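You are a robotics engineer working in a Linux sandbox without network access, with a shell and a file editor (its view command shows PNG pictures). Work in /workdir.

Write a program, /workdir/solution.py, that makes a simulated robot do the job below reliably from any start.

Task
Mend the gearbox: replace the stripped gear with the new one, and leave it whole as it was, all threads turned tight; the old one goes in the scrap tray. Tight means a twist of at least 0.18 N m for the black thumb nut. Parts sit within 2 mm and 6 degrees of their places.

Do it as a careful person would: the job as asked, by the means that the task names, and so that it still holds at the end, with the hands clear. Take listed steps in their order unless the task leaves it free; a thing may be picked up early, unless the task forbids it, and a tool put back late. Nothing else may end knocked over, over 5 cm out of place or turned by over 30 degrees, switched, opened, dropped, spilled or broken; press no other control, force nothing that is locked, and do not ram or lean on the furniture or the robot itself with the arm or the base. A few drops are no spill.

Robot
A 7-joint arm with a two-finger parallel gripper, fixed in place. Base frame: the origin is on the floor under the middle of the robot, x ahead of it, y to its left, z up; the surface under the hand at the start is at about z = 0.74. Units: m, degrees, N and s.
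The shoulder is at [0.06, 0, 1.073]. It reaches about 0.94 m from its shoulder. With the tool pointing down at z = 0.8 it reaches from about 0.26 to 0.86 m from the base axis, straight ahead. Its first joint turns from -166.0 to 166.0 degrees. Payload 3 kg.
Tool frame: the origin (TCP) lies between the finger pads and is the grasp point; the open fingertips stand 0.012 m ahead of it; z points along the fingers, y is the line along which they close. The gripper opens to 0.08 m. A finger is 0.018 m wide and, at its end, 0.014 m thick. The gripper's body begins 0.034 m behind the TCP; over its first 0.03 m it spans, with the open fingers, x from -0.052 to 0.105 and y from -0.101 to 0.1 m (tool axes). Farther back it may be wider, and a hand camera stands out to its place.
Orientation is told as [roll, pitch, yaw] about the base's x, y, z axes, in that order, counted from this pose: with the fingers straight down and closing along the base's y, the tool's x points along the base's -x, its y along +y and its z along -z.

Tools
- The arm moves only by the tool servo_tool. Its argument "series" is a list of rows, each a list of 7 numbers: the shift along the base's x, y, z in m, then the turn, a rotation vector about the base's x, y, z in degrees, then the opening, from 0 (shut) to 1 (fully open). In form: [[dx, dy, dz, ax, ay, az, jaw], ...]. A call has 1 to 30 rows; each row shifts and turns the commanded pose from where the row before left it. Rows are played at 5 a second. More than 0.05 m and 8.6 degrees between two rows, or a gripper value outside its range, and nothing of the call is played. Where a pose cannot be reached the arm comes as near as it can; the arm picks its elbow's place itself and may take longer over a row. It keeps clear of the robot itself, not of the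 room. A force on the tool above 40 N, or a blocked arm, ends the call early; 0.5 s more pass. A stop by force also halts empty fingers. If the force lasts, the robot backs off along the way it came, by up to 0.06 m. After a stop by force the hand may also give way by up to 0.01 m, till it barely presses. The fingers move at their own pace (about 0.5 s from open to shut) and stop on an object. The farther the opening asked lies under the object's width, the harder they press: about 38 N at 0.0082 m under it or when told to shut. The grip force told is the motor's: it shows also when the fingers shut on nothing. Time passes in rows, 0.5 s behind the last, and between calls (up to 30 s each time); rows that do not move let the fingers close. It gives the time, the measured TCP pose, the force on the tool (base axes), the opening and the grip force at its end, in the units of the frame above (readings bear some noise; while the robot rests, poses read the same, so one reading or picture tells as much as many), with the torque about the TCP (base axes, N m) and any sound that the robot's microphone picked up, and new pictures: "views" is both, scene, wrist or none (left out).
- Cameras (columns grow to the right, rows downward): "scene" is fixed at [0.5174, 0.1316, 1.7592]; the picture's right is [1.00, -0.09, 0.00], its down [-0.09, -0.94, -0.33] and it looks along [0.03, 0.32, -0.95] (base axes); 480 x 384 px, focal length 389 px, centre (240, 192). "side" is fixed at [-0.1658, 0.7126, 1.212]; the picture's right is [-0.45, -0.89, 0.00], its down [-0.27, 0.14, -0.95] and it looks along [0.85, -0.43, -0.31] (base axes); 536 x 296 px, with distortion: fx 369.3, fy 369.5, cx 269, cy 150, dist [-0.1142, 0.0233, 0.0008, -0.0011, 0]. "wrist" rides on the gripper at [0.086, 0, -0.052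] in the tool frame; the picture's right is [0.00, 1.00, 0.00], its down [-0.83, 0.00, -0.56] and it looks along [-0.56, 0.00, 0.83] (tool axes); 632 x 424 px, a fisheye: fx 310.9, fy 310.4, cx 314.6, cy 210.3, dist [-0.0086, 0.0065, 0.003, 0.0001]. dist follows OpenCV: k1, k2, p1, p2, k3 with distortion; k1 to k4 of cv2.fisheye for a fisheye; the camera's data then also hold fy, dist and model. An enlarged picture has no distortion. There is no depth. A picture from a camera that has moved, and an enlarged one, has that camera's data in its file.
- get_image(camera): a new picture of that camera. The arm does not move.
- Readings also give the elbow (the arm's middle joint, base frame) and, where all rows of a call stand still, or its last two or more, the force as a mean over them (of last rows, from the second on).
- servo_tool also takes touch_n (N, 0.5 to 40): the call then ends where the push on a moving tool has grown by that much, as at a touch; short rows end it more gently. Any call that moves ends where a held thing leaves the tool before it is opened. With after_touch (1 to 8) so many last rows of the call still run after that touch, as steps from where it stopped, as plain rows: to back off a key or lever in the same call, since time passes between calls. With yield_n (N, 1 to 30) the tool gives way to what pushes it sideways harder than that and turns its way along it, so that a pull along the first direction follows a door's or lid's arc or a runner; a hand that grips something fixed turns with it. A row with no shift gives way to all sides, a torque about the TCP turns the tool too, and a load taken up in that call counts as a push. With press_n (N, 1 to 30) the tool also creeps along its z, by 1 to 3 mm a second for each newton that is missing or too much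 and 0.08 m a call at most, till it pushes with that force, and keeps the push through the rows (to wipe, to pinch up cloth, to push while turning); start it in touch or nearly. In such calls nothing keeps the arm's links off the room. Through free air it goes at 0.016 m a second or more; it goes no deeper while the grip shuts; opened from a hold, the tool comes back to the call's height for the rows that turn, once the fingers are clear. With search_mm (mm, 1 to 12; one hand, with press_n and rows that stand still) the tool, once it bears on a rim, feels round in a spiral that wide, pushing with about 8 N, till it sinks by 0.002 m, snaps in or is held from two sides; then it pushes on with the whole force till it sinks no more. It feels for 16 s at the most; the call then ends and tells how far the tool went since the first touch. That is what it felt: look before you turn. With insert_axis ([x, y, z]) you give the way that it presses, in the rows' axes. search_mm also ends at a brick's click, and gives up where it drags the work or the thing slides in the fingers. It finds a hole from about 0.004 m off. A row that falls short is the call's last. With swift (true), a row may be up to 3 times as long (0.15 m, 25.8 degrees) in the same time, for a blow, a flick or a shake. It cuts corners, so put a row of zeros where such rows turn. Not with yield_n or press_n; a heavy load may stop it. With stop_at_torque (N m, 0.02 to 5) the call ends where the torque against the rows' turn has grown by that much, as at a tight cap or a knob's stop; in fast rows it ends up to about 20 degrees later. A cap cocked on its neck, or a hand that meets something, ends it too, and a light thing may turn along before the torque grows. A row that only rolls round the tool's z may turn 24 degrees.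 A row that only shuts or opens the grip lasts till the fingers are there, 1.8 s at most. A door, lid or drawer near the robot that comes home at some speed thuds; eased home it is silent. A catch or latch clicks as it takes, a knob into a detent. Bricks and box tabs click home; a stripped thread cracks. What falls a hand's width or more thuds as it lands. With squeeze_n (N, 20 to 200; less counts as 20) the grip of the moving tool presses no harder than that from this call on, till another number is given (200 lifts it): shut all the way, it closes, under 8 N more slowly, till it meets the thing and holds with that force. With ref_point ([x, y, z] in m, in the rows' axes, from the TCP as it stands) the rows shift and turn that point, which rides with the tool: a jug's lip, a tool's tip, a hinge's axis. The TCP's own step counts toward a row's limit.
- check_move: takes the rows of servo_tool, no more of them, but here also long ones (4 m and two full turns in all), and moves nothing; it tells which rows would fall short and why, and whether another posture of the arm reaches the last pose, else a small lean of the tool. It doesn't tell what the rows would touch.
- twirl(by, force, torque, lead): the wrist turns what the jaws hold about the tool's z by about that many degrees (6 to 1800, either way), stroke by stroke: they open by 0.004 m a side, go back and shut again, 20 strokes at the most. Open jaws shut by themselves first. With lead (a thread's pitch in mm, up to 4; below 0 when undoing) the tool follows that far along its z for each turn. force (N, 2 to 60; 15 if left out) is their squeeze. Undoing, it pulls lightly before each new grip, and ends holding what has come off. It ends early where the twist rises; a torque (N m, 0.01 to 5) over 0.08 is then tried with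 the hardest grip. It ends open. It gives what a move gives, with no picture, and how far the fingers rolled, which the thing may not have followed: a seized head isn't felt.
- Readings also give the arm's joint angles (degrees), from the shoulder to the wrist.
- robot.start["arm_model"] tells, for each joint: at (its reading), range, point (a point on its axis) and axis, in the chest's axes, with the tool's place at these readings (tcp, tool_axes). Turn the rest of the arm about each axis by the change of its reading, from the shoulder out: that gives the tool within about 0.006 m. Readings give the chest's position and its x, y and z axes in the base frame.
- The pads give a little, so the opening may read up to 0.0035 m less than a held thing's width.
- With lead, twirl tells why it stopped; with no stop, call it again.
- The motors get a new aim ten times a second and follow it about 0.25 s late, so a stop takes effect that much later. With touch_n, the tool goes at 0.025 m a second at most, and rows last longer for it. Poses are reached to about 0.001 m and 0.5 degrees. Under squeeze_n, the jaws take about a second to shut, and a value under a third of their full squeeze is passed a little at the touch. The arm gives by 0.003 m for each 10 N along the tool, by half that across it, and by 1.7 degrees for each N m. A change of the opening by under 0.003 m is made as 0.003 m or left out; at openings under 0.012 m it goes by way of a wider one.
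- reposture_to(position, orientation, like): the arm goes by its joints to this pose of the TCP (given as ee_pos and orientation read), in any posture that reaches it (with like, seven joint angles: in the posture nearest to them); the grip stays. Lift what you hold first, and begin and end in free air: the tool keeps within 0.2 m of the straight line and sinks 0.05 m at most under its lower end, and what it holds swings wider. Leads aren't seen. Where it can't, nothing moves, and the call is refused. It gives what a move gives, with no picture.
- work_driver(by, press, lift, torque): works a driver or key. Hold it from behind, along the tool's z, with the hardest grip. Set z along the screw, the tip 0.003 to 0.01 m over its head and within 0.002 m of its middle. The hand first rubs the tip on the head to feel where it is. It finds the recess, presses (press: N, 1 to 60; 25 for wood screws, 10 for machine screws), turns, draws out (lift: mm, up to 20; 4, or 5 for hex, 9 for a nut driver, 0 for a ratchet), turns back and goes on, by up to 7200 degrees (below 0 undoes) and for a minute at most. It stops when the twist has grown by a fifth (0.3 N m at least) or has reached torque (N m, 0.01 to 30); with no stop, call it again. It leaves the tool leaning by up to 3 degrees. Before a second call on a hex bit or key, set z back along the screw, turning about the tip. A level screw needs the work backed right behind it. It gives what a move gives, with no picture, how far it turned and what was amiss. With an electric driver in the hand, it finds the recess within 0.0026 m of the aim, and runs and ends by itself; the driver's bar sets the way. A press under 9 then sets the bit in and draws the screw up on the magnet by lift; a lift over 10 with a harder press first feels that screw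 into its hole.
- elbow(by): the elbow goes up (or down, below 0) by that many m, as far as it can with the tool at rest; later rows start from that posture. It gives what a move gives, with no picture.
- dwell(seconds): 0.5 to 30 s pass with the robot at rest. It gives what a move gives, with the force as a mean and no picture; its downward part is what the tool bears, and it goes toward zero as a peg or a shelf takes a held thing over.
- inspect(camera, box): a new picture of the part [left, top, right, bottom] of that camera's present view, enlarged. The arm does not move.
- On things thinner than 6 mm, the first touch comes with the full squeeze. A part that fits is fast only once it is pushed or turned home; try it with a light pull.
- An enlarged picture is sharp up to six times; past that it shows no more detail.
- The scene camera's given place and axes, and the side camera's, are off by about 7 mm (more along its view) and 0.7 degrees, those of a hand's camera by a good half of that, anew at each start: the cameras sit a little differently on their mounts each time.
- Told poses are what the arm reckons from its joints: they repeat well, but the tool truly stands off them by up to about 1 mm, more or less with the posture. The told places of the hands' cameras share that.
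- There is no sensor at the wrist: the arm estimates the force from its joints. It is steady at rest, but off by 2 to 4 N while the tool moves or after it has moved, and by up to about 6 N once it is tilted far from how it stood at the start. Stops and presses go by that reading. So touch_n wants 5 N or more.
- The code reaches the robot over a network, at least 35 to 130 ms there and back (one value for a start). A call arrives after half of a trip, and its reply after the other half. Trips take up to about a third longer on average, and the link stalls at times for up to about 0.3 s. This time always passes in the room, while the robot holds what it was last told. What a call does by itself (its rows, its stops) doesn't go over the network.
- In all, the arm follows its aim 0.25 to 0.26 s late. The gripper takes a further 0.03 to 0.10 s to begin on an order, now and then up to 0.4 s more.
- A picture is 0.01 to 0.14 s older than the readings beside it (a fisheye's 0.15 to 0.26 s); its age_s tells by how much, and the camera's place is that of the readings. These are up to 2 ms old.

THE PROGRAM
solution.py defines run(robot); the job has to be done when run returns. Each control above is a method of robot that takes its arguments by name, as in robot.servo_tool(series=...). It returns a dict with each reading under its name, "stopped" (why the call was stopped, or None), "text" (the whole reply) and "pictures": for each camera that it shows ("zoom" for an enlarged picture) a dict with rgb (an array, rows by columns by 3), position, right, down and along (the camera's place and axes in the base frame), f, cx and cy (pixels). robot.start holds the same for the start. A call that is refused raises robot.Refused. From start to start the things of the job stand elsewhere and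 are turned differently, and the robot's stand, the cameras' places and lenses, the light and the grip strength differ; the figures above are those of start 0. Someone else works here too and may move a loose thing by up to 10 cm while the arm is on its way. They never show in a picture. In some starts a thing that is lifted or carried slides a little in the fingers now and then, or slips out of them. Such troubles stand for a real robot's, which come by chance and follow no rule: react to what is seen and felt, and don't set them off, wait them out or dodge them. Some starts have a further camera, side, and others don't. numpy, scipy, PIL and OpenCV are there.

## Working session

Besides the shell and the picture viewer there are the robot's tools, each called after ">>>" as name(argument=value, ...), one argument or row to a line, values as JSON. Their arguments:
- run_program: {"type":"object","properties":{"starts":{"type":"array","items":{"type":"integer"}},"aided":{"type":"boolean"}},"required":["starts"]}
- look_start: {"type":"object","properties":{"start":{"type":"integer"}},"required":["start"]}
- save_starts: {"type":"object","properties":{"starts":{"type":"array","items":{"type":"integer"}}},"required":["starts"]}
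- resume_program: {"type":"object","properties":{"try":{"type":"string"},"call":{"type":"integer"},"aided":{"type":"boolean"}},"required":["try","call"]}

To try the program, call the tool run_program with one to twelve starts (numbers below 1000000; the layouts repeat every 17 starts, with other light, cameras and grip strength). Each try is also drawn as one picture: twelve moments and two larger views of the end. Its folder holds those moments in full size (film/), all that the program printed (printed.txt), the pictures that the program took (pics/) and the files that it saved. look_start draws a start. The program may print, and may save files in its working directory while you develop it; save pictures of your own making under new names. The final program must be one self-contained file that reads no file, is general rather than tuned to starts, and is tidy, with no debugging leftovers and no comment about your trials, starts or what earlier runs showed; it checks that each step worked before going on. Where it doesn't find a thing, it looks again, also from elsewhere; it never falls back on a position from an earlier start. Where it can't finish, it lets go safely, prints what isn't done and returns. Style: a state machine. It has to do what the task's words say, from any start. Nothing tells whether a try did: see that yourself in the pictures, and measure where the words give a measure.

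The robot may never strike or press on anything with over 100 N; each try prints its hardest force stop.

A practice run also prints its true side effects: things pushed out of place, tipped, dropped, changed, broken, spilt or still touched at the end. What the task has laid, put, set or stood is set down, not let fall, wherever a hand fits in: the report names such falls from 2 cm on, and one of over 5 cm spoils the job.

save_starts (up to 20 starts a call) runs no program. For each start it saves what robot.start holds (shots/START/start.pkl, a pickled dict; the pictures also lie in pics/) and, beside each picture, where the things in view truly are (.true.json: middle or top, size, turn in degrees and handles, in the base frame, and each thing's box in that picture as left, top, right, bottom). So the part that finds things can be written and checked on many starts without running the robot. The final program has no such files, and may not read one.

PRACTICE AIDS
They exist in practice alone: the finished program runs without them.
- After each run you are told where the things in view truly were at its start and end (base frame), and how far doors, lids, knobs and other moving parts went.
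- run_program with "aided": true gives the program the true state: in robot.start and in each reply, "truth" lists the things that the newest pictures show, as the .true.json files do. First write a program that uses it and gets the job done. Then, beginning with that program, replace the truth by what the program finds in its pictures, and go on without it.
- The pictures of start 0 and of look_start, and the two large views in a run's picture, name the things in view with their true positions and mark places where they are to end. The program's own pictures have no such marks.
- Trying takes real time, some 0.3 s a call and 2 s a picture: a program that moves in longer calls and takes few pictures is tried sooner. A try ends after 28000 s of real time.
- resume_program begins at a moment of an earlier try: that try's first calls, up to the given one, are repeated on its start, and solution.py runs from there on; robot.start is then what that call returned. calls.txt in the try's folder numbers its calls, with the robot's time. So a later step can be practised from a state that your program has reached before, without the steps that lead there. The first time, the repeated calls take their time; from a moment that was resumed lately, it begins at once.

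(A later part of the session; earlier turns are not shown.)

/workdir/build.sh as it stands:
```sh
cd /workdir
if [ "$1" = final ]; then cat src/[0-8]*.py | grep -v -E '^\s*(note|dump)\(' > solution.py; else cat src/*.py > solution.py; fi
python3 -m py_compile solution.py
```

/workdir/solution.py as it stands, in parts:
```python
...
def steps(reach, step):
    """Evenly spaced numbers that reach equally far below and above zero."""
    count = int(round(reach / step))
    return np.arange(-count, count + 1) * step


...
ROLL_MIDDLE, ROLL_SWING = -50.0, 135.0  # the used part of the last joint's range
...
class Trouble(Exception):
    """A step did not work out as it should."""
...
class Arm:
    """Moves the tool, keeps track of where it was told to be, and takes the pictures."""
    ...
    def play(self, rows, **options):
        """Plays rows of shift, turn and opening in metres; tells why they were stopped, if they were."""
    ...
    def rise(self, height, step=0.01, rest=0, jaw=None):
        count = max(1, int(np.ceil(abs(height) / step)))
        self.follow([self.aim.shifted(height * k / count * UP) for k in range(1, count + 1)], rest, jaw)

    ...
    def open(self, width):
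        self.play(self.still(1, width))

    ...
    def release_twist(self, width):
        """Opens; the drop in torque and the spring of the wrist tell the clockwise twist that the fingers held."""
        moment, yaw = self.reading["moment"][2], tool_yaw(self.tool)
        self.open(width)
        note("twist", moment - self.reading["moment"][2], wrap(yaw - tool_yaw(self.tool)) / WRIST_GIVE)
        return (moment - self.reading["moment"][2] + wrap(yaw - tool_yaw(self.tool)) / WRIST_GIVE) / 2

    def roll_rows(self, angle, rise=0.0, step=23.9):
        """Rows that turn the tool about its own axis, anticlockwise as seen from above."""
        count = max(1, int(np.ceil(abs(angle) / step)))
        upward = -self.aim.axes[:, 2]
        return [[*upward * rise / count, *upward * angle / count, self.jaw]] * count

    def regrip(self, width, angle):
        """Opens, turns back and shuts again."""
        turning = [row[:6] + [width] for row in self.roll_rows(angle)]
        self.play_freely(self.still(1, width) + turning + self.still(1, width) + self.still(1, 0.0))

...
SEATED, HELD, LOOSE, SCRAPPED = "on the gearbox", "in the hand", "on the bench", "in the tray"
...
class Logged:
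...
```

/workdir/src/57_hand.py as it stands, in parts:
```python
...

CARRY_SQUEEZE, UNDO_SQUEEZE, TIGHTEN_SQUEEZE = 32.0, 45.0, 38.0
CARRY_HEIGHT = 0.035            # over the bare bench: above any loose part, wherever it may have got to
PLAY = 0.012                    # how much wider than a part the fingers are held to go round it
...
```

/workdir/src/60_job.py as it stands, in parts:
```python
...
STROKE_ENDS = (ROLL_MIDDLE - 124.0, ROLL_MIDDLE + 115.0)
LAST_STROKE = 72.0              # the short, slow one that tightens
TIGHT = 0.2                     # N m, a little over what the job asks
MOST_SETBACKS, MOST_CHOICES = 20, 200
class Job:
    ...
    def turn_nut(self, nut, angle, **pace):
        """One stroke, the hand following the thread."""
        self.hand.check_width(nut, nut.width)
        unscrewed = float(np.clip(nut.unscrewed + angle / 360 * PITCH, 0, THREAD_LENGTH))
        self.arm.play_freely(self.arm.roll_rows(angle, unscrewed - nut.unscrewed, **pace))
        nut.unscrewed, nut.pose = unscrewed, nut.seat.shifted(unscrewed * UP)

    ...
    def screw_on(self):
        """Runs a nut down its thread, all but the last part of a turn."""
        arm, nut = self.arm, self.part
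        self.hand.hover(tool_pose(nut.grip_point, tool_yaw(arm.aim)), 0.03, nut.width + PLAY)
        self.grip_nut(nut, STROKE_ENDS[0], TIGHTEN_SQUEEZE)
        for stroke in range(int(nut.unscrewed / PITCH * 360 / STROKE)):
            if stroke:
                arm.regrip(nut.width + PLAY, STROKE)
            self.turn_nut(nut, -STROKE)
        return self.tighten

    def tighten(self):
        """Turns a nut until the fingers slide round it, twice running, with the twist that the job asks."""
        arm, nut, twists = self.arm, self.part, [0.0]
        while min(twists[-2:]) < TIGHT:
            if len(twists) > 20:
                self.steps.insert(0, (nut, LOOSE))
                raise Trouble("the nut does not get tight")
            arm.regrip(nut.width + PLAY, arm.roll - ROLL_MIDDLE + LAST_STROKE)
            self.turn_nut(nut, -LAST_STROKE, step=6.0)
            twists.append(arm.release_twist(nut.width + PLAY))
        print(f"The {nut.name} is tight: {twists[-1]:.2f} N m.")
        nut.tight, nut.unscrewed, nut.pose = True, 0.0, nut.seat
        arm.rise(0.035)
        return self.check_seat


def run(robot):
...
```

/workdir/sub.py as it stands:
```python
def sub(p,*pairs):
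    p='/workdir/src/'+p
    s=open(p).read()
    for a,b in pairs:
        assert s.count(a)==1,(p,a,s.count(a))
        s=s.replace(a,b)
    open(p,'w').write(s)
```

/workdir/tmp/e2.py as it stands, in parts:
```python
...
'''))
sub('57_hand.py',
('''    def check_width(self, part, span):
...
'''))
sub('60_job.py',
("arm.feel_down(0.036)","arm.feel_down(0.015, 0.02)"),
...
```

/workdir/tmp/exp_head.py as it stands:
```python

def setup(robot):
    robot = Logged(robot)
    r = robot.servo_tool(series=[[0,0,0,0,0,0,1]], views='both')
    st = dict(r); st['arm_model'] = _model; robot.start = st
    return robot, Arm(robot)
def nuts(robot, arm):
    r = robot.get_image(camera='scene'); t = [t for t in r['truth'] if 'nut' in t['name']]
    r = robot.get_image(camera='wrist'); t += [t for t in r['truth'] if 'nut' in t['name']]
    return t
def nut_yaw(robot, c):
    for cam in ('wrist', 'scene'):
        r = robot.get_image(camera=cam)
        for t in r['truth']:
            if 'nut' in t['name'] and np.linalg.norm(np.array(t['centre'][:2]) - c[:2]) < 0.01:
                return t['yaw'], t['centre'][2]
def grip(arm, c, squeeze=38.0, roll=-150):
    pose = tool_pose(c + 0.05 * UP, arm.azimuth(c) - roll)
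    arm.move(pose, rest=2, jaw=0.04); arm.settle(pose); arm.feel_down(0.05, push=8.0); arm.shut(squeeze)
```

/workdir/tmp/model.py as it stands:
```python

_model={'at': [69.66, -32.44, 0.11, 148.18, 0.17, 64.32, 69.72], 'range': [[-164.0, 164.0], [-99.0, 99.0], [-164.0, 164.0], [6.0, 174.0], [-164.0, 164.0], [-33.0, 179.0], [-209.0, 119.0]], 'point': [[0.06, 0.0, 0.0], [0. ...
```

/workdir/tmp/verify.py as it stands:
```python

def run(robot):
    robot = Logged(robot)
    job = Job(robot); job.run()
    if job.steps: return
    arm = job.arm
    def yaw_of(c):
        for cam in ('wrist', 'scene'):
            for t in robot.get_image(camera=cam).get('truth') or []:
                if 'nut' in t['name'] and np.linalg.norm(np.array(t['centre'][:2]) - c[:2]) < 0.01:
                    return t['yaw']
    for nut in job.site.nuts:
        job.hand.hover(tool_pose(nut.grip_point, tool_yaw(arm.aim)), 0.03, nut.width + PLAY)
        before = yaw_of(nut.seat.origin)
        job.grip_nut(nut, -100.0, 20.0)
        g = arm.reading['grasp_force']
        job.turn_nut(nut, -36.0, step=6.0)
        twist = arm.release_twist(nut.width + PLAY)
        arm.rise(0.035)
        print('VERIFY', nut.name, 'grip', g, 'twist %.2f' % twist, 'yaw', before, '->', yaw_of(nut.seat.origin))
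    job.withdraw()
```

>>> run_program(
  starts=[1003,1014,1012,1016,1004,1002],
  aided=true,
)

```text
start 1003: the program ran to its end; ended at 787 s after 329 calls; force stops 0; side effects: none; picture: runs/031_start1003/film.png
truly, at the start (base frame, m): new gear middle [0.765, 0.503, 0.75], turned -29.0 degrees; double gear middle [0.635, 0.483, 0.774], turned -45.0 degrees; input pinion middle [0.611, 0.507, 0.774], turned -45.0 degrees; gearbox top plate middle [0.638, 0.479, 0.794], turned -45.0 degrees; black thumb nut middle [0.59, 0.527, 0.805], turned -45.0 degrees; black thumb nut middle [0.686, 0.431, 0.805], turned -45.0 degrees; stripped gear middle [0.659, 0.458, 0.77], turned -45.0 degrees; scrap tray top [0.818, 0.398, 0.744], turned -45.0 degrees
truly, at the end (base frame, m): new gear middle [0.659, 0.458, 0.77], turned -144.0 degrees; double gear middle [0.635, 0.483, 0.774], turned -45.0 degrees; input pinion middle [0.611, 0.507, 0.774], turned -45.0 degrees; gearbox top plate middle [0.639, 0.479, 0.794], turned -45.0 degrees; black thumb nut middle [0.59, 0.527, 0.805], turned 95.0 degrees; black thumb nut middle [0.686, 0.431, 0.805], turned 107.0 degrees; stripped gear middle [0.816, 0.395, 0.754], turned -132.0 degrees; scrap tray top [0.819, 0.398, 0.744], turned -45.0 degrees
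The right thumb nut is tight: 0.46 N m.
The left thumb nut is tight: 0.34 N m.
The gearbox is mended: the new gear is in, both nuts are tight, the old gear is in the tray.
VERIFY left thumb nut grip 18.1 twist 0.17 yaw 95.0 -> 95.0
VERIFY right thumb nut grip 18.2 twist 0.13 yaw 109.0 -> 107.0

start 1014: the program ran to its end; ended at 866 s after 358 calls; force stops 0; side effects: none; picture: runs/031_start1014/film.png
truly, at the start (base frame, m): new gear middle [0.142, 0.844, 0.75], turned -159.0 degrees; double gear middle [0.058, 0.74, 0.774], turned 0.0 degrees; input pinion middle [0.024, 0.74, 0.774], turned 0.0 degrees; gearbox top plate middle [0.063, 0.74, 0.794], turned 0.0 degrees; black thumb nut middle [-0.005, 0.74, 0.805], turned 0.0 degrees; black thumb nut middle [0.131, 0.74, 0.805], turned 0.0 degrees; stripped gear middle [0.093, 0.74, 0.77], turned 0.0 degrees; scrap tray top [0.248, 0.81, 0.744], turned 0.0 degrees
truly, at the end (base frame, m): new gear middle [0.093, 0.74, 0.77], turned 127.0 degrees; double gear middle [0.058, 0.74, 0.774], turned 0.0 degrees; input pinion middle [0.024, 0.74, 0.774], turned 0.0 degrees; gearbox top plate middle [0.063, 0.74, 0.794], turned 0.0 degrees; black thumb nut middle [-0.005, 0.74, 0.805], turned 119.0 degrees; black thumb nut middle [0.131, 0.74, 0.805], turned 153.0 degrees; stripped gear middle [0.247, 0.805, 0.754], turned -83.0 degrees; scrap tray top [0.248, 0.81, 0.744], turned 0.0 degrees
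The right thumb nut is tight: 0.27 N m.
The left thumb nut is tight: 0.20 N m.
The gearbox is mended: the new gear is in, both nuts are tight, the old gear is in the tray.
VERIFY left thumb nut grip 18.9 twist 0.12 yaw 119.0 -> 119.0
VERIFY right thumb nut grip 17.6 twist -0.01 yaw 154.0 -> 153.0

start 1012: the program ran to its end; ended at 860 s after 370 calls; force stops 1, the hardest at 40 N; side effects: none; picture: runs/031_start1012/film.png
truly, at the start (base frame, m): new gear middle [0.821, 0.047, 0.75], turned 105.0 degrees; double gear middle [0.74, -0.057, 0.774], turned -90.0 degrees; input pinion middle [0.74, -0.023, 0.774], turned -90.0 degrees; gearbox top plate middle [0.74, -0.062, 0.794], turned -90.0 degrees; black thumb nut middle [0.74, 0.006, 0.805], turned -90.0 degrees; black thumb nut middle [0.74, -0.13, 0.805], turned -90.0 degrees; stripped gear middle [0.74, -0.092, 0.77], turned -90.0 degrees; scrap tray top [0.607, -0.223, 0.744], turned 67.0 degrees; long side board middle [0.635, 0.248, 0.761], turned -90.0 degrees; long side board middle [0.679, 0.248, 0.761], turned -90.0 degrees; mudguard middle [0.735, 0.253, 0.756], turned -90.0 degrees; mudguard middle [0.793, 0.253, 0.756], turned -90.0 degrees; trailer frame middle [0.735, 0.54, 0.767], turned -90.0 degrees
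truly, at the end (base frame, m): new gear middle [0.74, -0.092, 0.77], turned 141.0 degrees; double gear middle [0.74, -0.057, 0.774], turned -90.0 degrees; input pinion middle [0.74, -0.023, 0.774], turned -90.0 degrees; gearbox top plate middle [0.74, -0.063, 0.794], turned -90.0 degrees; black thumb nut middle [0.74, 0.006, 0.805], turned 26.0 degrees; black thumb nut middle [0.74, -0.13, 0.805], turned 62.0 degrees; stripped gear middle [0.601, -0.222, 0.754], turned -47.0 degrees; scrap tray top [0.607, -0.223, 0.744], turned 67.0 degrees; scrap tray middle [0.607, -0.223, 0.751], turned 67.0 degrees
The right thumb nut is tight: 0.33 N m.
The left thumb nut is tight: 0.29 N m.
The gearbox is mended: the new gear is in, both nuts are tight, the old gear is in the tray.
VERIFY left thumb nut grip 17.7 twist 0.13 yaw 27.0 -> 26.0
VERIFY right thumb nut grip 16.8 twist 0.16 yaw 62.0 -> 62.0

start 1016: the program ran to its end; ended at 1582 s after 653 calls; force stops 0; side effects: none; picture: runs/031_start1016/film.png
truly, at the start (base frame, m): new gear middle [0.804, -0.117, 0.75], turned -91.0 degrees; double gear middle [0.69, -0.208, 0.774], turned -90.0 degrees; input pinion middle [0.69, -0.174, 0.774], turned -90.0 degrees; gearbox top plate middle [0.69, -0.213, 0.794], turned -90.0 degrees; black thumb nut middle [0.69, -0.145, 0.805], turned -90.0 degrees; black thumb nut middle [0.69, -0.281, 0.805], turned -90.0 degrees; stripped gear middle [0.69, -0.242, 0.77], turned -90.0 degrees; scrap tray top [0.76, -0.397, 0.744], turned -90.0 degrees; long side board middle [0.585, 0.098, 0.761], turned -90.0 degrees; long side board middle [0.629, 0.098, 0.761], turned -90.0 degrees
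truly, at the end (base frame, m): new gear middle [0.69, -0.242, 0.77], turned 33.0 degrees; double gear middle [0.69, -0.208, 0.774], turned -90.0 degrees; input pinion middle [0.69, -0.174, 0.774], turned -90.0 degrees; gearbox top plate middle [0.69, -0.213, 0.794], turned -90.0 degrees; black thumb nut middle [0.69, -0.145, 0.805], turned 53.0 degrees; black thumb nut middle [0.69, -0.281, 0.805], turned -1.0 degrees; stripped gear middle [0.757, -0.397, 0.754], turned -175.0 degrees; scrap tray top [0.76, -0.397, 0.744], turned -90.0 degrees; long side board middle [0.585, 0.098, 0.761], turned -90.0 degrees; long side board middle [0.629, 0.098, 0.761], turned -90.0 degrees; scrap tray middle [0.76, -0.397, 0.751], turned -90.0 degrees; mudguard middle [0.685, 0.103, 0.756], turned -90.0 degrees
Setback in tighten: the nut does not get tight
Setback in tighten: the nut does not get tight
The right thumb nut is tight: 0.20 N m.
The left thumb nut is tight: 0.28 N m.
The gearbox is mended: the new gear is in, both nuts are tight, the old gear is in the tray.
VERIFY left thumb nut grip 16.5 twist 0.20 yaw 53.0 -> 53.0
VERIFY right thumb nut grip 17.0 twist 0.32 yaw -1.0 -> -1.0

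start 1004: the program ran to its end; ended at 838 s after 342 calls; force stops 0; side effects: none; picture: runs/031_start1004/film.png
truly, at the start (base frame, m): new gear middle [0.556, 0.389, 0.75], turned -100.0 degrees; double gear middle [0.67, 0.447, 0.774], turned -45.0 degrees; input pinion middle [0.646, 0.471, 0.774], turned -45.0 degrees; gearbox top plate middle [0.674, 0.444, 0.794], turned -45.0 degrees; black thumb nut middle [0.625, 0.492, 0.805], turned -45.0 degrees; black thumb nut middle [0.722, 0.396, 0.805], turned -45.0 degrees; stripped gear middle [0.695, 0.422, 0.77], turned -45.0 degrees; scrap tray top [0.854, 0.362, 0.744], turned -45.0 degrees; long side board middle [0.38, 0.589, 0.761], turned -45.0 degrees; long side board middle [0.411, 0.62, 0.761], turned -45.0 degrees; mudguard middle [0.447, 0.663, 0.756], turned -45.0 degrees
truly, at the end (base frame, m): new gear middle [0.695, 0.423, 0.77], turned -128.0 degrees; double gear middle [0.67, 0.447, 0.774], turned -45.0 degrees; input pinion middle [0.646, 0.471, 0.774], turned -45.0 degrees; gearbox top plate middle [0.674, 0.444, 0.794], turned -45.0 degrees; black thumb nut middle [0.625, 0.492, 0.805], turned 93.0 degrees; black thumb nut middle [0.722, 0.396, 0.805], turned 102.0 degrees; stripped gear middle [0.849, 0.36, 0.754], turned 14.0 degrees; scrap tray top [0.854, 0.362, 0.744], turned -45.0 degrees
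Setback in fetch: the fingers do not hold the right thumb nut
The right thumb nut is tight: 0.31 N m.
The left thumb nut is tight: 0.30 N m.
The gearbox is mended: the new gear is in, both nuts are tight, the old gear is in the tray.
VERIFY left thumb nut grip 17.5 twist 0.21 yaw 93.0 -> 93.0
VERIFY right thumb nut grip 18.6 twist 0.06 yaw 103.0 -> 102.0

start 1002: the program ran to its end; ended at 1166 s after 477 calls; force stops 0; side effects: none; picture: runs/031_start1002/film.png
truly, at the start (base frame, m): new gear middle [0.335, 0.577, 0.75], turned -131.0 degrees; double gear middle [0.108, 0.64, 0.774], turned 0.0 degrees; input pinion middle [0.074, 0.64, 0.774], turned 0.0 degrees; gearbox top plate middle [0.113, 0.64, 0.794], turned 0.0 degrees; black thumb nut middle [0.045, 0.64, 0.805], turned 0.0 degrees; black thumb nut middle [0.181, 0.64, 0.805], turned 0.0 degrees; stripped gear middle [0.142, 0.64, 0.77], turned 0.0 degrees; scrap tray top [0.298, 0.71, 0.744], turned 0.0 degrees; long side board middle [-0.198, 0.535, 0.761], turned 0.0 degrees; long side board middle [-0.198, 0.579, 0.761], turned 0.0 degrees; mudguard middle [-0.203, 0.635, 0.756], turned 0.0 degrees
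truly, at the end (base frame, m): new gear middle [0.143, 0.64, 0.77], turned -126.0 degrees; double gear middle [0.108, 0.64, 0.774], turned 0.0 degrees; input pinion middle [0.074, 0.64, 0.774], turned 0.0 degrees; gearbox top plate middle [0.113, 0.64, 0.794], turned 1.0 degrees; black thumb nut middle [0.045, 0.64, 0.805], turned -129.0 degrees; black thumb nut middle [0.18, 0.64, 0.805], turned 149.0 degrees; stripped gear middle [0.298, 0.707, 0.754], turned 62.0 degrees; scrap tray top [0.298, 0.71, 0.744], turned 0.0 degrees; scrap tray middle [0.298, 0.71, 0.751], turned 0.0 degrees
Setback in fetch: the right thumb nut is not where it was
The right thumb nut is tight: 0.46 N m.
Setback in tighten: the nut does not get tight
The left thumb nut is tight: 0.32 N m.
The gearbox is mended: the new gear is in, both nuts are tight, the old gear is in the tray.
VERIFY left thumb nut grip 16.9 twist 0.01 yaw -129.0 -> -129.0
VERIFY right thumb nut grip 16.6 twist 0.02 yaw 149.0 -> 149.0
```

```bash
cd /workdir; for s in 1003 1014 1012 1016 1004 1002; do echo "== $s"; grep "# twist\|STATE tighten" runs/031_start$s/log.txt | awk '/STATE/{printf "\n"; next}{printf "(%.2f %.2f) ", $3,$4}'; echo; done; awk '/STATE tighten/{c++} c==1' runs/031_start1016/log.txt | head -50 | cut -c1-160
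```

```text
== 1003

(0.40 0.35) (0.44 0.47) 
(0.35 0.06) (0.32 0.35) (0.28 0.06) (0.03 0.23) 
== 1014

(0.46 -0.00) (0.49 0.06) 
(0.26 0.35) (0.14 0.06) (0.19 0.06) (0.07 0.23) (0.07 0.06) (0.42 0.06) (0.11 0.29) (0.07 0.18) (-0.07 0.06) 
== 1012

(0.24 0.35) (0.30 0.35) 
(0.20 0.00) (0.22 0.00) (0.13 0.06) (-0.02 0.06) (-0.08 0.06) (-0.04 0.12) (0.02 0.06) (-0.01 0.06) (0.11 0.06) (0.14 0.00) (0.12 0.06) (0.06 0.00) (0.12 0.06) (0.15 0.00) (0.21 0.06) (0.23 0.35) (0.22 0.35) (0.21 0.06) (0.02 0.29) 
== 1016

(0.13 0.00) (0.13 0.06) (-0.03 0.00) (0.11 0.00) (0.00 0.06) (-0.07 0.00) (-0.04 0.00) (-0.03 0.00) (0.06 0.00) (0.15 0.06) (-0.05 0.00) (0.09 0.06) (0.05 0.00) (0.10 0.00) (0.15 0.00) (-0.15 0.06) (0.12 0.00) (-0.07 0.00) (0.10 0.06) (0.04 0.06) 
(0.03 0.00) (0.12 0.00) (-0.02 0.00) (-0.19 0.00) (0.10 0.00) (0.10 0.06) (0.00 0.00) (0.08 0.06) (0.11 0.06) (0.17 0.06) (0.18 0.00) (0.13 0.00) (0.12 0.00) (0.22 0.06) (0.18 0.35) (0.27 0.00) (0.14 0.00) (0.00 0.06) (0.19 0.00) (0.25 0.06) 
(0.00 -0.29) (0.09 0.00) (0.04 -0.00) (0.18 0.12) (0.01 0.06) (0.00 0.06) (-0.06 0.00) (0.10 -0.00) (0.15 0.06) (0.12 0.06) (0.16 0.00) (0.09 0.29) (0.26 0.35) (-0.09 0.18) (0.18 0.06) (0.08 0.00) (0.17 0.12) (0.07 0.29) (0.22 0.35) (0.11 0.29) 
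(0.16 0.29) (0.26 0.29) (0.10 0.29) (0.34 0.29) 
== 1004

(0.42 0.06) (0.27 0.35) 
(0.28 0.23) (0.24 0.35) (0.12 0.29) (0.07 0.06) 
== 1002

(0.35 0.35) (0.33 0.59) 
(0.25 0.29) (0.18 0.06) (0.09 0.06) (0.13 0.00) (0.15 0.00) (0.01 0.00) (-0.01 0.00) (0.06 0.00) (-0.03 0.00) (0.01 0.00) (-0.08 0.00) (0.00 0.06) (0.04 0.06) (-0.07 -0.29) (-0.03 0.35) (0.01 0.06) (0.05 0.06) (0.06 0.00) (0.05 0.06) (0.03 0.29) 
(0.14 0.35) (0.20 0.00) (0.21 0.35) (0.28 0.35) (0.03 0.00) (0.03 0.00) 
   # STATE tighten right thumb nut
252 servo {'n': 11} 642.8 [0.6902, -0.2804, 0.8125] [0.0, 0.1, 97.7] F [-1.22, 0.57, 0.89] Mz -0.12 w 0.0244 37.6 j -35 13 -113 e1.24 
253 servo {'n': 12} 645.7 [0.6904, -0.2802, 0.8126] [-0.2, 0.1, 25.8] F [-2.4, 0.4, 1.1] Mz 0.06 w 0.0244 37.3 j -24 0 -49 e1.24 
254 servo {'n': 1} 646.7 [0.6904, -0.2802, 0.8126] [-0.2, 0.1, 25.8] F [-1.37, 0.23, 0.55] Mz -0.07 w 0.0377 0.0 j -24 0 -49 e1.24 
   # twist 0.13 0.0
255 servo {'n': 7} 649.1 [0.69, -0.2799, 0.8117] [0.1, 0.1, 97.8] F [-1.33, 0.85, 1.31] Mz -0.09 w 0.0252 37.9 j -36 14 -113 e1.24 
256 servo {'n': 12} 652.0 [0.6904, -0.2803, 0.8122] [-0.1, -0.1, 25.9] F [-0.8, 0.9, 1.9] Mz 0.17 w 0.0244 35.5 j -24 0 -49 e1.24 
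257 servo {'n': 1} 653.0 [0.6904, -0.2803, 0.8122] [-0.1, -0.1, 25.8] F [-0.22, 0.22, 1.34] Mz 0.04 w 0.0377 0.0 j -24 0 -49 e1.24 
   # twist 0.13 0.059
258 servo {'n': 7} 655.6 [0.69, -0.28, 0.8119] [0.0, 0.0, 97.8] F [-0.95, 1.23, 0.71] Mz -0.02 w 0.0252 38.2 j -36 14 -113 e1.24 
259 servo {'n': 12} 658.5 [0.6904, -0.2803, 0.8122] [-0.1, -0.1, 25.9] F [-0.3, 0.5, 1.2] Mz -0.12 w 0.0244 36.0 j -24 0 -49 e1.24 
260 servo {'n': 1} 659.5 [0.6904, -0.2802, 0.8124] [-0.1, -0.1, 25.9] F [-0.08, 0.49, 0.69] Mz -0.09 w 0.0377 0.1 j -24 0 -49 e1.24 
   # twist -0.03 0.0
261 servo {'n': 7} 662.3 [0.69, -0.2799, 0.8121] [0.0, 0.0, 97.9] F [-2.52, 1.36, 0.59] Mz -0.17 w 0.0252 37.9 j -36 14 -113 e1.24 
262 servo {'n': 12} 665.2 [0.6905, -0.2802, 0.8123] [-0.1, -0.1, 25.7] F [-1.3, 0.2, 0.4] Mz 0.09 w 0.0244 36.0 j -24 1 -49 e1.24 
263 servo {'n': 1} 666.2 [0.6905, -0.2802, 0.8124] [-0.1, -0.1, 25.7] F [-0.73, 0.3, 0.23] Mz -0.02 w 0.0377 0.1 j -24 1 -49 e1.24 
   # twist 0.11 0.0
264 servo {'n': 7} 668.8 [0.69, -0.28, 0.8122] [0.0, 0.0, 97.8] F [-1.99, 0.22, 0.59] Mz 0.08 w 0.0252 37.9 j -36 14 -113 e1.24 
265 servo {'n': 12} 671.7 [0.6902, -0.2803, 0.8123] [-0.1, 0.0, 25.8] F [-0.6, 0.5, 1.5] Mz -0.02 w 0.0244 36.0 j -25 1 -49 e1.24 
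266 servo {'n': 1} 672.7 [0.6902, -0.2803, 0.8123] [0.0, 0.0, 25.7] F [-0.29, 0.46, 0.98] Mz -0.02 w 0.0377 0.1 j -25 1 -49 e1.24 
   # twist 0.0 0.059
267 servo {'n': 7} 675.1 [0.6901, -0.2804, 0.8122] [0.0, 0.0, 97.8] F [-0.99, 1.0, 0.41] Mz -0.01 w 0.0252 38.3 j -36 14 -113 e1.24 
268 servo {'n': 12} 678.0 [0.6903, -0.2802, 0.8123] [0.0, -0.1, 25.8] F [-2.1, -0.3, -0.1] Mz -0.07 w 0.0244 35.4 j -25 1 -49 e1.24 
269 servo {'n': 1} 679.0 [0.6904, -0.2802, 0.8123] [0.0, -0.1, 25.8] F [-0.85, -0.45, -0.64] Mz 0.0 w 0.0377 0.0 j -25 1 -49 e1.24 
   # twist -0.07 0.0
270 servo {'n': 7} 682.0 [0.6901, -0.2805, 0.812] [0.0, 0.0, 98.0] F [0.01, 0.68, 0.37] Mz -0.01 w 0.0252 38.6 j -36 14 -113 e1.24 
271 servo {'n': 12} 685.0 [0.6903, -0.2802, 0.8123] [0.0, -0.1, 25.6] F [0.1, 0.4, -0.2] Mz -0.09 w 0.0244 35.9 j -25 1 -48 e1.24 
272 servo {'n': 1} 686.0 [0.6904, -0.2802, 0.8123] [0.0, -0.1, 25.6] F [-0.82, 1.02, -0.23] Mz -0.05 w 0.0377 0.0 j -25 1 -48 e1.24 
   # twist -0.04 0.0
273 servo {'n': 7} 688.7 [0.6901, -0.2805, 0.812] [0.0, -0.1, 98.0] F [-1.11, 0.96, 1.15] Mz -0.01 w 0.0252 37.8 j -37 15 -113 e1.24 
274 servo {'n': 12} 691.7 [0.6901, -0.2804, 0.8123] [0.0, -0.3, 25.9] F [-3.3, 0.6, 0.5] Mz -0.23 w 0.0248 35.6 j -25 1 -49 e1.24 
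275 servo {'n': 1} 692.7 [0.6901, -0.2804, 0.8123] [0.0, -0.3, 25.9] F [-1.09, 0.5, 0.06] Mz -0.2 w 0.0377 0.1 j -25 1 -49 e1.24 
   # twist -0.03 0.0
276 servo {'n': 7} 695.4 [0.6901, -0.2805, 0.812] [0.1, 0.0, 97.6] F [-0.98, 0.61, 0.23] Mz -0.13 w 0.0252 37.9 j -35 13 -113 e1.24 
277 servo {'n': 12} 698.4 [0.6904, -0.2802, 0.8123] [-0.1, 0.0, 25.8] F [-0.8, 0.6, -1.0] Mz 0.01 w 0.0248 35.2 j -24 0 -49 e1.24 
278 servo {'n': 1} 699.4 [0.6904, -0.2802, 0.8123] [-0.1, 0.0, 25.8] F [-1.02, 0.54, -0.96] Mz -0.05 w 0.0377 0.0 j -24 0 -49 e1.24 
   # twist 0.06 0.0
279 servo {'n': 7} 702.1 [0.69, -0.2802, 0.812] [0.0, 0.0, 98.0] F [-1.7, 0.71, 0.67] Mz -0.08 w 0.0252 37.8 j -35 13 -113 e1.24 
280 servo {'n': 12} 705.1 [0.6904, -0.2802, 0.8123] [-0.1, -0.1, 25.9] F [-2.1, 1.0, 0.0] Mz 0.07 w 0.0248 36.5 j -24 0 -49 e1.24 
281 servo {'n': 1} 706.1 [0.6904, -0.2802, 0.8123] [-0.1, -0.1, 25.8] F [-2.06, 0.52, -0.48] Mz -0.08 w 0.0377 0.1 j -24 0 -49 e1.24 
   # twist 0.15 0.059
282 servo {'n': 7} 708.8 [0.69, -0.2794, 0.8121] [-0.1, -0.1, 98.0] F [-1.86, 1.37, 0.68] Mz -0.04 w 0.0252 37.6 j -36 14 -113 e1.24 
283 servo {'n': 12} 711.7 [0.6905, -0.2802, 0.8123] [0.0, -0.1, 25.6] F [-0.1, 0.7, -0.1] Mz -0.13 w 0.0248 35.8 j -24 0 -49 e1.24 
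284 servo {'n': 1} 712.7 [0.6905, -0.2802, 0.8124] [0.0, -0.1, 25.6] F [-0.46, 0.29, -0.2] Mz -0.08 w 0.0377 0.1 j -24 0 -49 e1.24 
   # twist -0.05 0.0
285 servo {'n': 7} 715.5 [0.6901, -0.2803, 0.8121] [-0.1, -0.1, 97.8] F [-1.08, 1.27, 0.22] Mz 0.01 w 0.0252 37.8 j -36 14 -113 e1.24 
286 servo {'n': 12} 718.5 [0.6905, -0.2802, 0.8123] [0.0, -0.1, 25.7] F [-1.5, -1.0, -0.2] Mz 0.14 w 0.0248 35.5 j -24 0 -49 e1.24 
287 servo {'n': 1} 719.3 [0.6905, -0.2802, 0.8123] [0.0, -0.1, 25.6] F [-1.24, -0.74, -0.48] Mz 0.05 w 0.0377 0.0 j -24 0 -49 e1.24 
   # twist 0.09 0.059
288 servo {'n': 7} 721.9 [0.6901, -0.2801, 0.8121] [0.0, -0.1, 97.8] F [-1.77, 1.09, -0.66] Mz -0.01 w 0.0252 37.2 j -36 14 -113 e1.24 
```

```bash
cd /workdir
sed -n 250,253p runs/031_start1016/calls.txt; python3 - <<'E'
import pickle,glob
print(glob.glob('/workdir/shots/*')[:40])
E
cat > tmp/exp3.py <<'E'
def run(robot):
    robot = Logged(robot)
    st = dict(robot.start); st['arm_model'] = _model
    st['pictures'] = robot.get_image(camera='wrist')['pictures']; robot.start = st
    arm = Arm(robot); arm.jaw = 0.0
    c = np.array([0.69, -0.281, 0.8125])
    M = lambda: arm.reading['moment'][2]
    Y = lambda: arm.reading['orientation'][2]
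    def stroke(end, rise=0.0):
        arm.regrip(0.0377, arm.roll - end + 72)
        w0 = arm.opening
        arm.play(arm.roll_rows(-72, rise, step=6.0))
        m, y, w = M(), Y(), arm.opening
        arm.open(0.0377)
        print('end %.0f' % y, 'w %.1f %.1f' % (w0 * 1e3, w * 1e3), 'dM %.2f' % (m - M()), 'spring %.2f' % ((y - Y()) / 1.7))
    print(nut_yaw(robot, c))
    for k in range(32):
        stroke(-80 + 2 * k)
        if k < 5: print(nut_yaw(robot, c))
    print(nut_yaw(robot, c))
    for k in range(6):
        arm.regrip(0.0377, arm.roll - 65); arm.play(arm.roll_rows(239, 0.00066))
    print('free', nut_yaw(robot, c))
    for k in range(18):
        stroke(-80 + 11 * k % 44, -0.0002)
    print(nut_yaw(robot, c))
    arm.open(0.06); arm.rise(0.06)
E
sh build.sh; cat tmp/exp_head.py tmp/exp3.py tmp/model.py >> solution.py; python3 -m py_compile solution.py
```

```text
250 636.5 s servo_tool
251 639.1 s servo_tool
252 642.8 s servo_tool
253 645.7 s servo_tool
['/workdir/shots/3', '/workdir/shots/174', '/workdir/shots/212', '/workdir/shots/8', '/workdir/shots/5', '/workdir/shots/202', '/workdir/shots/204', '/workdir/shots/207', '/workdir/shots/213', '/workdir/shots/217', '/workdir/shots/9', '/workdir/shots/2', '/workdir/shots/210', '/workdir/shots/11', '/workdir/shots/13', '/workdir/shots/6', '/workdir/shots/203', '/workdir/shots/211', '/workdir/shots/14', '/workdir/shots/177', '/workdir/shots/201', '/workdir/shots/205', '/workdir/shots/200', '/workdir/shots/215', '/workdir/shots/208', '/workdir/shots/7', '/workdir/shots/0', '/workdir/shots/209', '/workdir/shots/10', '/workdir/shots/206', '/workdir/shots/15', '/workdir/shots/216', '/workdir/shots/12', '/workdir/shots/16', '/workdir/shots/4', '/workdir/shots/214', '/workdir/shots/1']
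```

>>> resume_program(
  try="031_start1016",
  call=251,
  aided=true,
)

```text
start 1016: the program ran to its end; ended at 1009 s after 174 calls; force stops 0; side effects: none; picture: runs/032_start1016/film.png
truly, at the start (base frame, m): new gear middle [0.804, -0.117, 0.75], turned -91.0 degrees; double gear middle [0.69, -0.208, 0.774], turned -90.0 degrees; input pinion middle [0.69, -0.174, 0.774], turned -90.0 degrees; gearbox top plate middle [0.69, -0.213, 0.794], turned -90.0 degrees; black thumb nut middle [0.69, -0.145, 0.805], turned -90.0 degrees; black thumb nut middle [0.69, -0.281, 0.805], turned -90.0 degrees; stripped gear middle [0.69, -0.242, 0.77], turned -90.0 degrees; scrap tray top [0.76, -0.397, 0.744], turned -90.0 degrees; long side board middle [0.585, 0.098, 0.761], turned -90.0 degrees; long side board middle [0.629, 0.098, 0.761], turned -90.0 degrees
truly, at the end (base frame, m): new gear middle [0.69, -0.242, 0.77], turned 33.0 degrees; double gear middle [0.69, -0.208, 0.774], turned -90.0 degrees; input pinion middle [0.69, -0.174, 0.774], turned -90.0 degrees; gearbox top plate middle [0.69, -0.213, 0.794], turned -90.0 degrees; black thumb nut middle [0.56, -0.101, 0.747], turned 82.0 degrees; black thumb nut middle [0.69, -0.281, 0.805], turned 52.0 degrees; stripped gear middle [0.757, -0.397, 0.754], turned -175.0 degrees; scrap tray top [0.76, -0.397, 0.744], turned -90.0 degrees; scrap tray middle [0.76, -0.397, 0.751], turned -90.0 degrees; gearbox leaflet middle [0.948, -0.32, 0.873], turned -88.0 degrees; canopy hoop middle [0.845, -0.029, 0.763], turned -90.0 degrees; canopy hoop middle [0.845, 0.015, 0.763], turned -90.0 degrees; mudguard middle [0.685, 0.103, 0.756], turned -90.0 degrees; long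 side board middle [0.629, 0.098, 0.761], turned -90.0 degrees; mudguard middle [0.743, 0.103, 0.756], turned -90.0 degrees; long side board middle [0.585, 0.098, 0.761], turned -90.0 degrees
(78.0, 0.805)
end 56 w 24.8 24.4 dM 0.12 spring 0.00
(69.0, 0.805)
end 54 w 25.2 24.4 dM 0.21 spring 0.29
(68.0, 0.805)
end 52 w 25.2 24.4 dM 0.25 spring 0.35
(68.0, 0.805)
end 50 w 24.8 24.4 dM 0.28 spring 0.29
(68.0, 0.805)
end 49 w 25.2 24.8 dM 0.56 spring 0.35
(67.0, 0.805)
end 47 w 24.8 24.8 dM 0.53 spring 0.65
end 44 w 24.8 25.2 dM 0.18 spring 0.35
end 42 w 24.4 24.8 dM 0.33 spring 0.35
end 40 w 24.4 25.2 dM 0.33 spring 0.35
end 38 w 24.4 25.2 dM 0.34 spring 0.29
end 36 w 24.4 25.2 dM 0.19 spring 0.35
end 34 w 24.4 25.2 dM 0.30 spring 0.29
end 32 w 24.8 25.2 dM 0.22 spring 0.35
end 30 w 24.8 25.2 dM 0.22 spring 0.06
end 28 w 24.8 25.2 dM 0.12 spring 0.29
end 26 w 25.2 24.8 dM 0.33 spring 0.29
end 24 w 25.2 24.8 dM 0.04 spring 0.00
end 22 w 25.2 24.8 dM 0.07 spring -0.18
end 20 w 25.2 24.4 dM -0.01 spring 0.00
end 18 w 25.2 24.4 dM 0.08 spring 0.06
end 16 w 25.2 24.4 dM 0.22 spring 0.29
end 14 w 25.2 24.8 dM 0.19 spring 0.35
end 12 w 24.8 24.4 dM 0.25 spring 0.47
end 10 w 24.8 24.4 dM 0.41 spring 0.29
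end 8 w 24.4 24.8 dM 0.39 spring 0.35
end 6 w 24.4 24.8 dM 0.46 spring 0.29
end 4 w 24.4 24.8 dM 0.36 spring 0.35
end 2 w 24.4 25.2 dM 0.34 spring 0.29
end 0 w 24.4 25.2 dM 0.39 spring 0.35
end -2 w 24.4 25.2 dM 0.22 spring 0.35
end -4 w 24.4 25.2 dM 0.25 spring 0.29
end -6 w 24.8 25.2 dM 0.21 spring 0.00
(56.0, 0.805)
free (59.0, 0.805)
end 56 w 24.8 25.2 dM 0.19 spring 0.06
end 45 w 25.2 24.4 dM 0.19 spring 0.29
end 34 w 24.4 24.8 dM 0.23 spring 0.35
end 23 w 24.8 24.8 dM 0.06 spring 0.06
end 56 w 24.4 25.2 dM 0.13 spring 0.35
end 44 w 25.2 24.4 dM 0.04 spring 0.00
end 34 w 24.4 24.8 dM 0.13 spring 0.53
end 23 w 24.8 25.2 dM 0.16 spring 0.18
end 56 w 24.4 25.2 dM 0.20 spring 0.29
end 44 w 25.2 24.4 dM -0.02 spring 0.00
end 34 w 24.8 24.8 dM 0.44 spring 0.41
end 23 w 24.4 25.2 dM 0.11 spring 0.29
end 56 w 24.4 25.2 dM 0.13 spring 0.29
end 44 w 25.2 24.8 dM 0.02 spring 0.00
end 34 w 24.8 24.4 dM 0.63 spring 0.59
end 23 w 24.4 25.2 dM -0.08 spring 0.29
end 56 w 24.4 25.2 dM 0.41 spring 0.29
end 44 w 25.2 24.8 dM 0.12 spring 0.00
(52.0, 0.805)
```

```bash
cd /workdir; cat runs/032_start1016/printed.txt
```

```text
(78.0, 0.805)
end 56 w 24.8 24.4 dM 0.12 spring 0.00
(69.0, 0.805)
end 54 w 25.2 24.4 dM 0.21 spring 0.29
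(68.0, 0.805)
end 52 w 25.2 24.4 dM 0.25 spring 0.35
(68.0, 0.805)
end 50 w 24.8 24.4 dM 0.28 spring 0.29
(68.0, 0.805)
end 49 w 25.2 24.8 dM 0.56 spring 0.35
(67.0, 0.805)
end 47 w 24.8 24.8 dM 0.53 spring 0.65
end 44 w 24.8 25.2 dM 0.18 spring 0.35
end 42 w 24.4 24.8 dM 0.33 spring 0.35
end 40 w 24.4 25.2 dM 0.33 spring 0.35
end 38 w 24.4 25.2 dM 0.34 spring 0.29
end 36 w 24.4 25.2 dM 0.19 spring 0.35
end 34 w 24.4 25.2 dM 0.30 spring 0.29
end 32 w 24.8 25.2 dM 0.22 spring 0.35
end 30 w 24.8 25.2 dM 0.22 spring 0.06
end 28 w 24.8 25.2 dM 0.12 spring 0.29
end 26 w 25.2 24.8 dM 0.33 spring 0.29
end 24 w 25.2 24.8 dM 0.04 spring 0.00
end 22 w 25.2 24.8 dM 0.07 spring -0.18
end 20 w 25.2 24.4 dM -0.01 spring 0.00
end 18 w 25.2 24.4 dM 0.08 spring 0.06
end 16 w 25.2 24.4 dM 0.22 spring 0.29
end 14 w 25.2 24.8 dM 0.19 spring 0.35
end 12 w 24.8 24.4 dM 0.25 spring 0.47
end 10 w 24.8 24.4 dM 0.41 spring 0.29
end 8 w 24.4 24.8 dM 0.39 spring 0.35
end 6 w 24.4 24.8 dM 0.46 spring 0.29
end 4 w 24.4 24.8 dM 0.36 spring 0.35
end 2 w 24.4 25.2 dM 0.34 spring 0.29
end 0 w 24.4 25.2 dM 0.39 spring 0.35
end -2 w 24.4 25.2 dM 0.22 spring 0.35
end -4 w 24.4 25.2 dM 0.25 spring 0.29
end -6 w 24.8 25.2 dM 0.21 spring 0.00
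(56.0, 0.805)
free (59.0, 0.805)
end 56 w 24.8 25.2 dM 0.19 spring 0.06
end 45 w 25.2 24.4 dM 0.19 spring 0.29
end 34 w 24.4 24.8 dM 0.23 spring 0.35
end 23 w 24.8 24.8 dM 0.06 spring 0.06
end 56 w 24.4 25.2 dM 0.13 spring 0.35
end 44 w 25.2 24.4 dM 0.04 spring 0.00
end 34 w 24.4 24.8 dM 0.13 spring 0.53
end 23 w 24.8 25.2 dM 0.16 spring 0.18
end 56 w 24.4 25.2 dM 0.20 spring 0.29
end 44 w 25.2 24.4 dM -0.02 spring 0.00
end 34 w 24.8 24.8 dM 0.44 spring 0.41
end 23 w 24.4 25.2 dM 0.11 spring 0.29
end 56 w 24.4 25.2 dM 0.13 spring 0.29
end 44 w 25.2 24.8 dM 0.02 spring 0.00
end 34 w 24.8 24.4 dM 0.63 spring 0.59
end 23 w 24.4 25.2 dM -0.08 spring 0.29
end 56 w 24.4 25.2 dM 0.41 spring 0.29
end 44 w 25.2 24.8 dM 0.12 spring 0.00
(52.0, 0.805)
```

```bash
cd /workdir; grep -il "crack" runs/0[23]*/log.txt | head; grep -ho "sound[^|]*" runs/03*/log.txt | sort | uniq -c | head; python3 - <<'E'
from sub import sub
s = open('src/60_job.py').read()
old = s[s.index('    def tighten('):s.index('\n\ndef run(robot)')]
sub('60_job.py',
('''LAST_STROKE = 72.0              # the short, slow one that tightens
''', '''SHORT_STROKE = 72.0             # a slow one that tightens
'''),
(old, '''    def tighten(self):
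        """Turns on, the fingers sliding round the nut once it is down, until it has twice borne twist enough."""
        arm, nut, twists = self.arm, self.part, []
        while len(twists) < 4 or sorted(twists)[-2] < TIGHT:
            if len(twists) > 18:
                self.steps.insert(0, (nut, LOOSE))
                raise Trouble("the nut does not get tight")
            start = ROLL_MIDDLE - SHORT_STROKE + 13.0 * len(twists) % 36.0      # each time elsewhere on the knurl
            arm.regrip(nut.width + PLAY, arm.roll - start)
            self.turn_nut(nut, -SHORT_STROKE, step=6.0)
            twists.append(arm.release_twist(nut.width + PLAY))
        print(f"The {nut.name} is tight: it bears {sorted(twists)[-2]:.2f} N m.")
        nut.tight, nut.unscrewed, nut.pose = True, 0.0, nut.seat
        arm.rise(0.035)
        return self.check_seat
'''))
sub('57_hand.py', ('32.0, 45.0, 38.0', '32.0, 45.0, 36.0'))
E
sh build.sh; sed -i 's|range(int(nut.unscrewed / PITCH \* 360 / STROKE))|range(int(nut.unscrewed / PITCH * 360 / STROKE) - 2)|; s|while len(twists) < 4 or|while len(twists) < 11 or|' solution.py; diff <(cat src/*.py) solution.py; cat tmp/verify.py >> solution.py; python3 -m py_compile solution.py
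```

```text
2026c2026
<         for stroke in range(int(nut.unscrewed / PITCH * 360 / STROKE)):
---
>         for stroke in range(int(nut.unscrewed / PITCH * 360 / STROKE) - 2):
2035c2035
<         while len(twists) < 4 or sorted(twists)[-2] < TIGHT:
---
>         while len(twists) < 11 or sorted(twists)[-2] < TIGHT:
```

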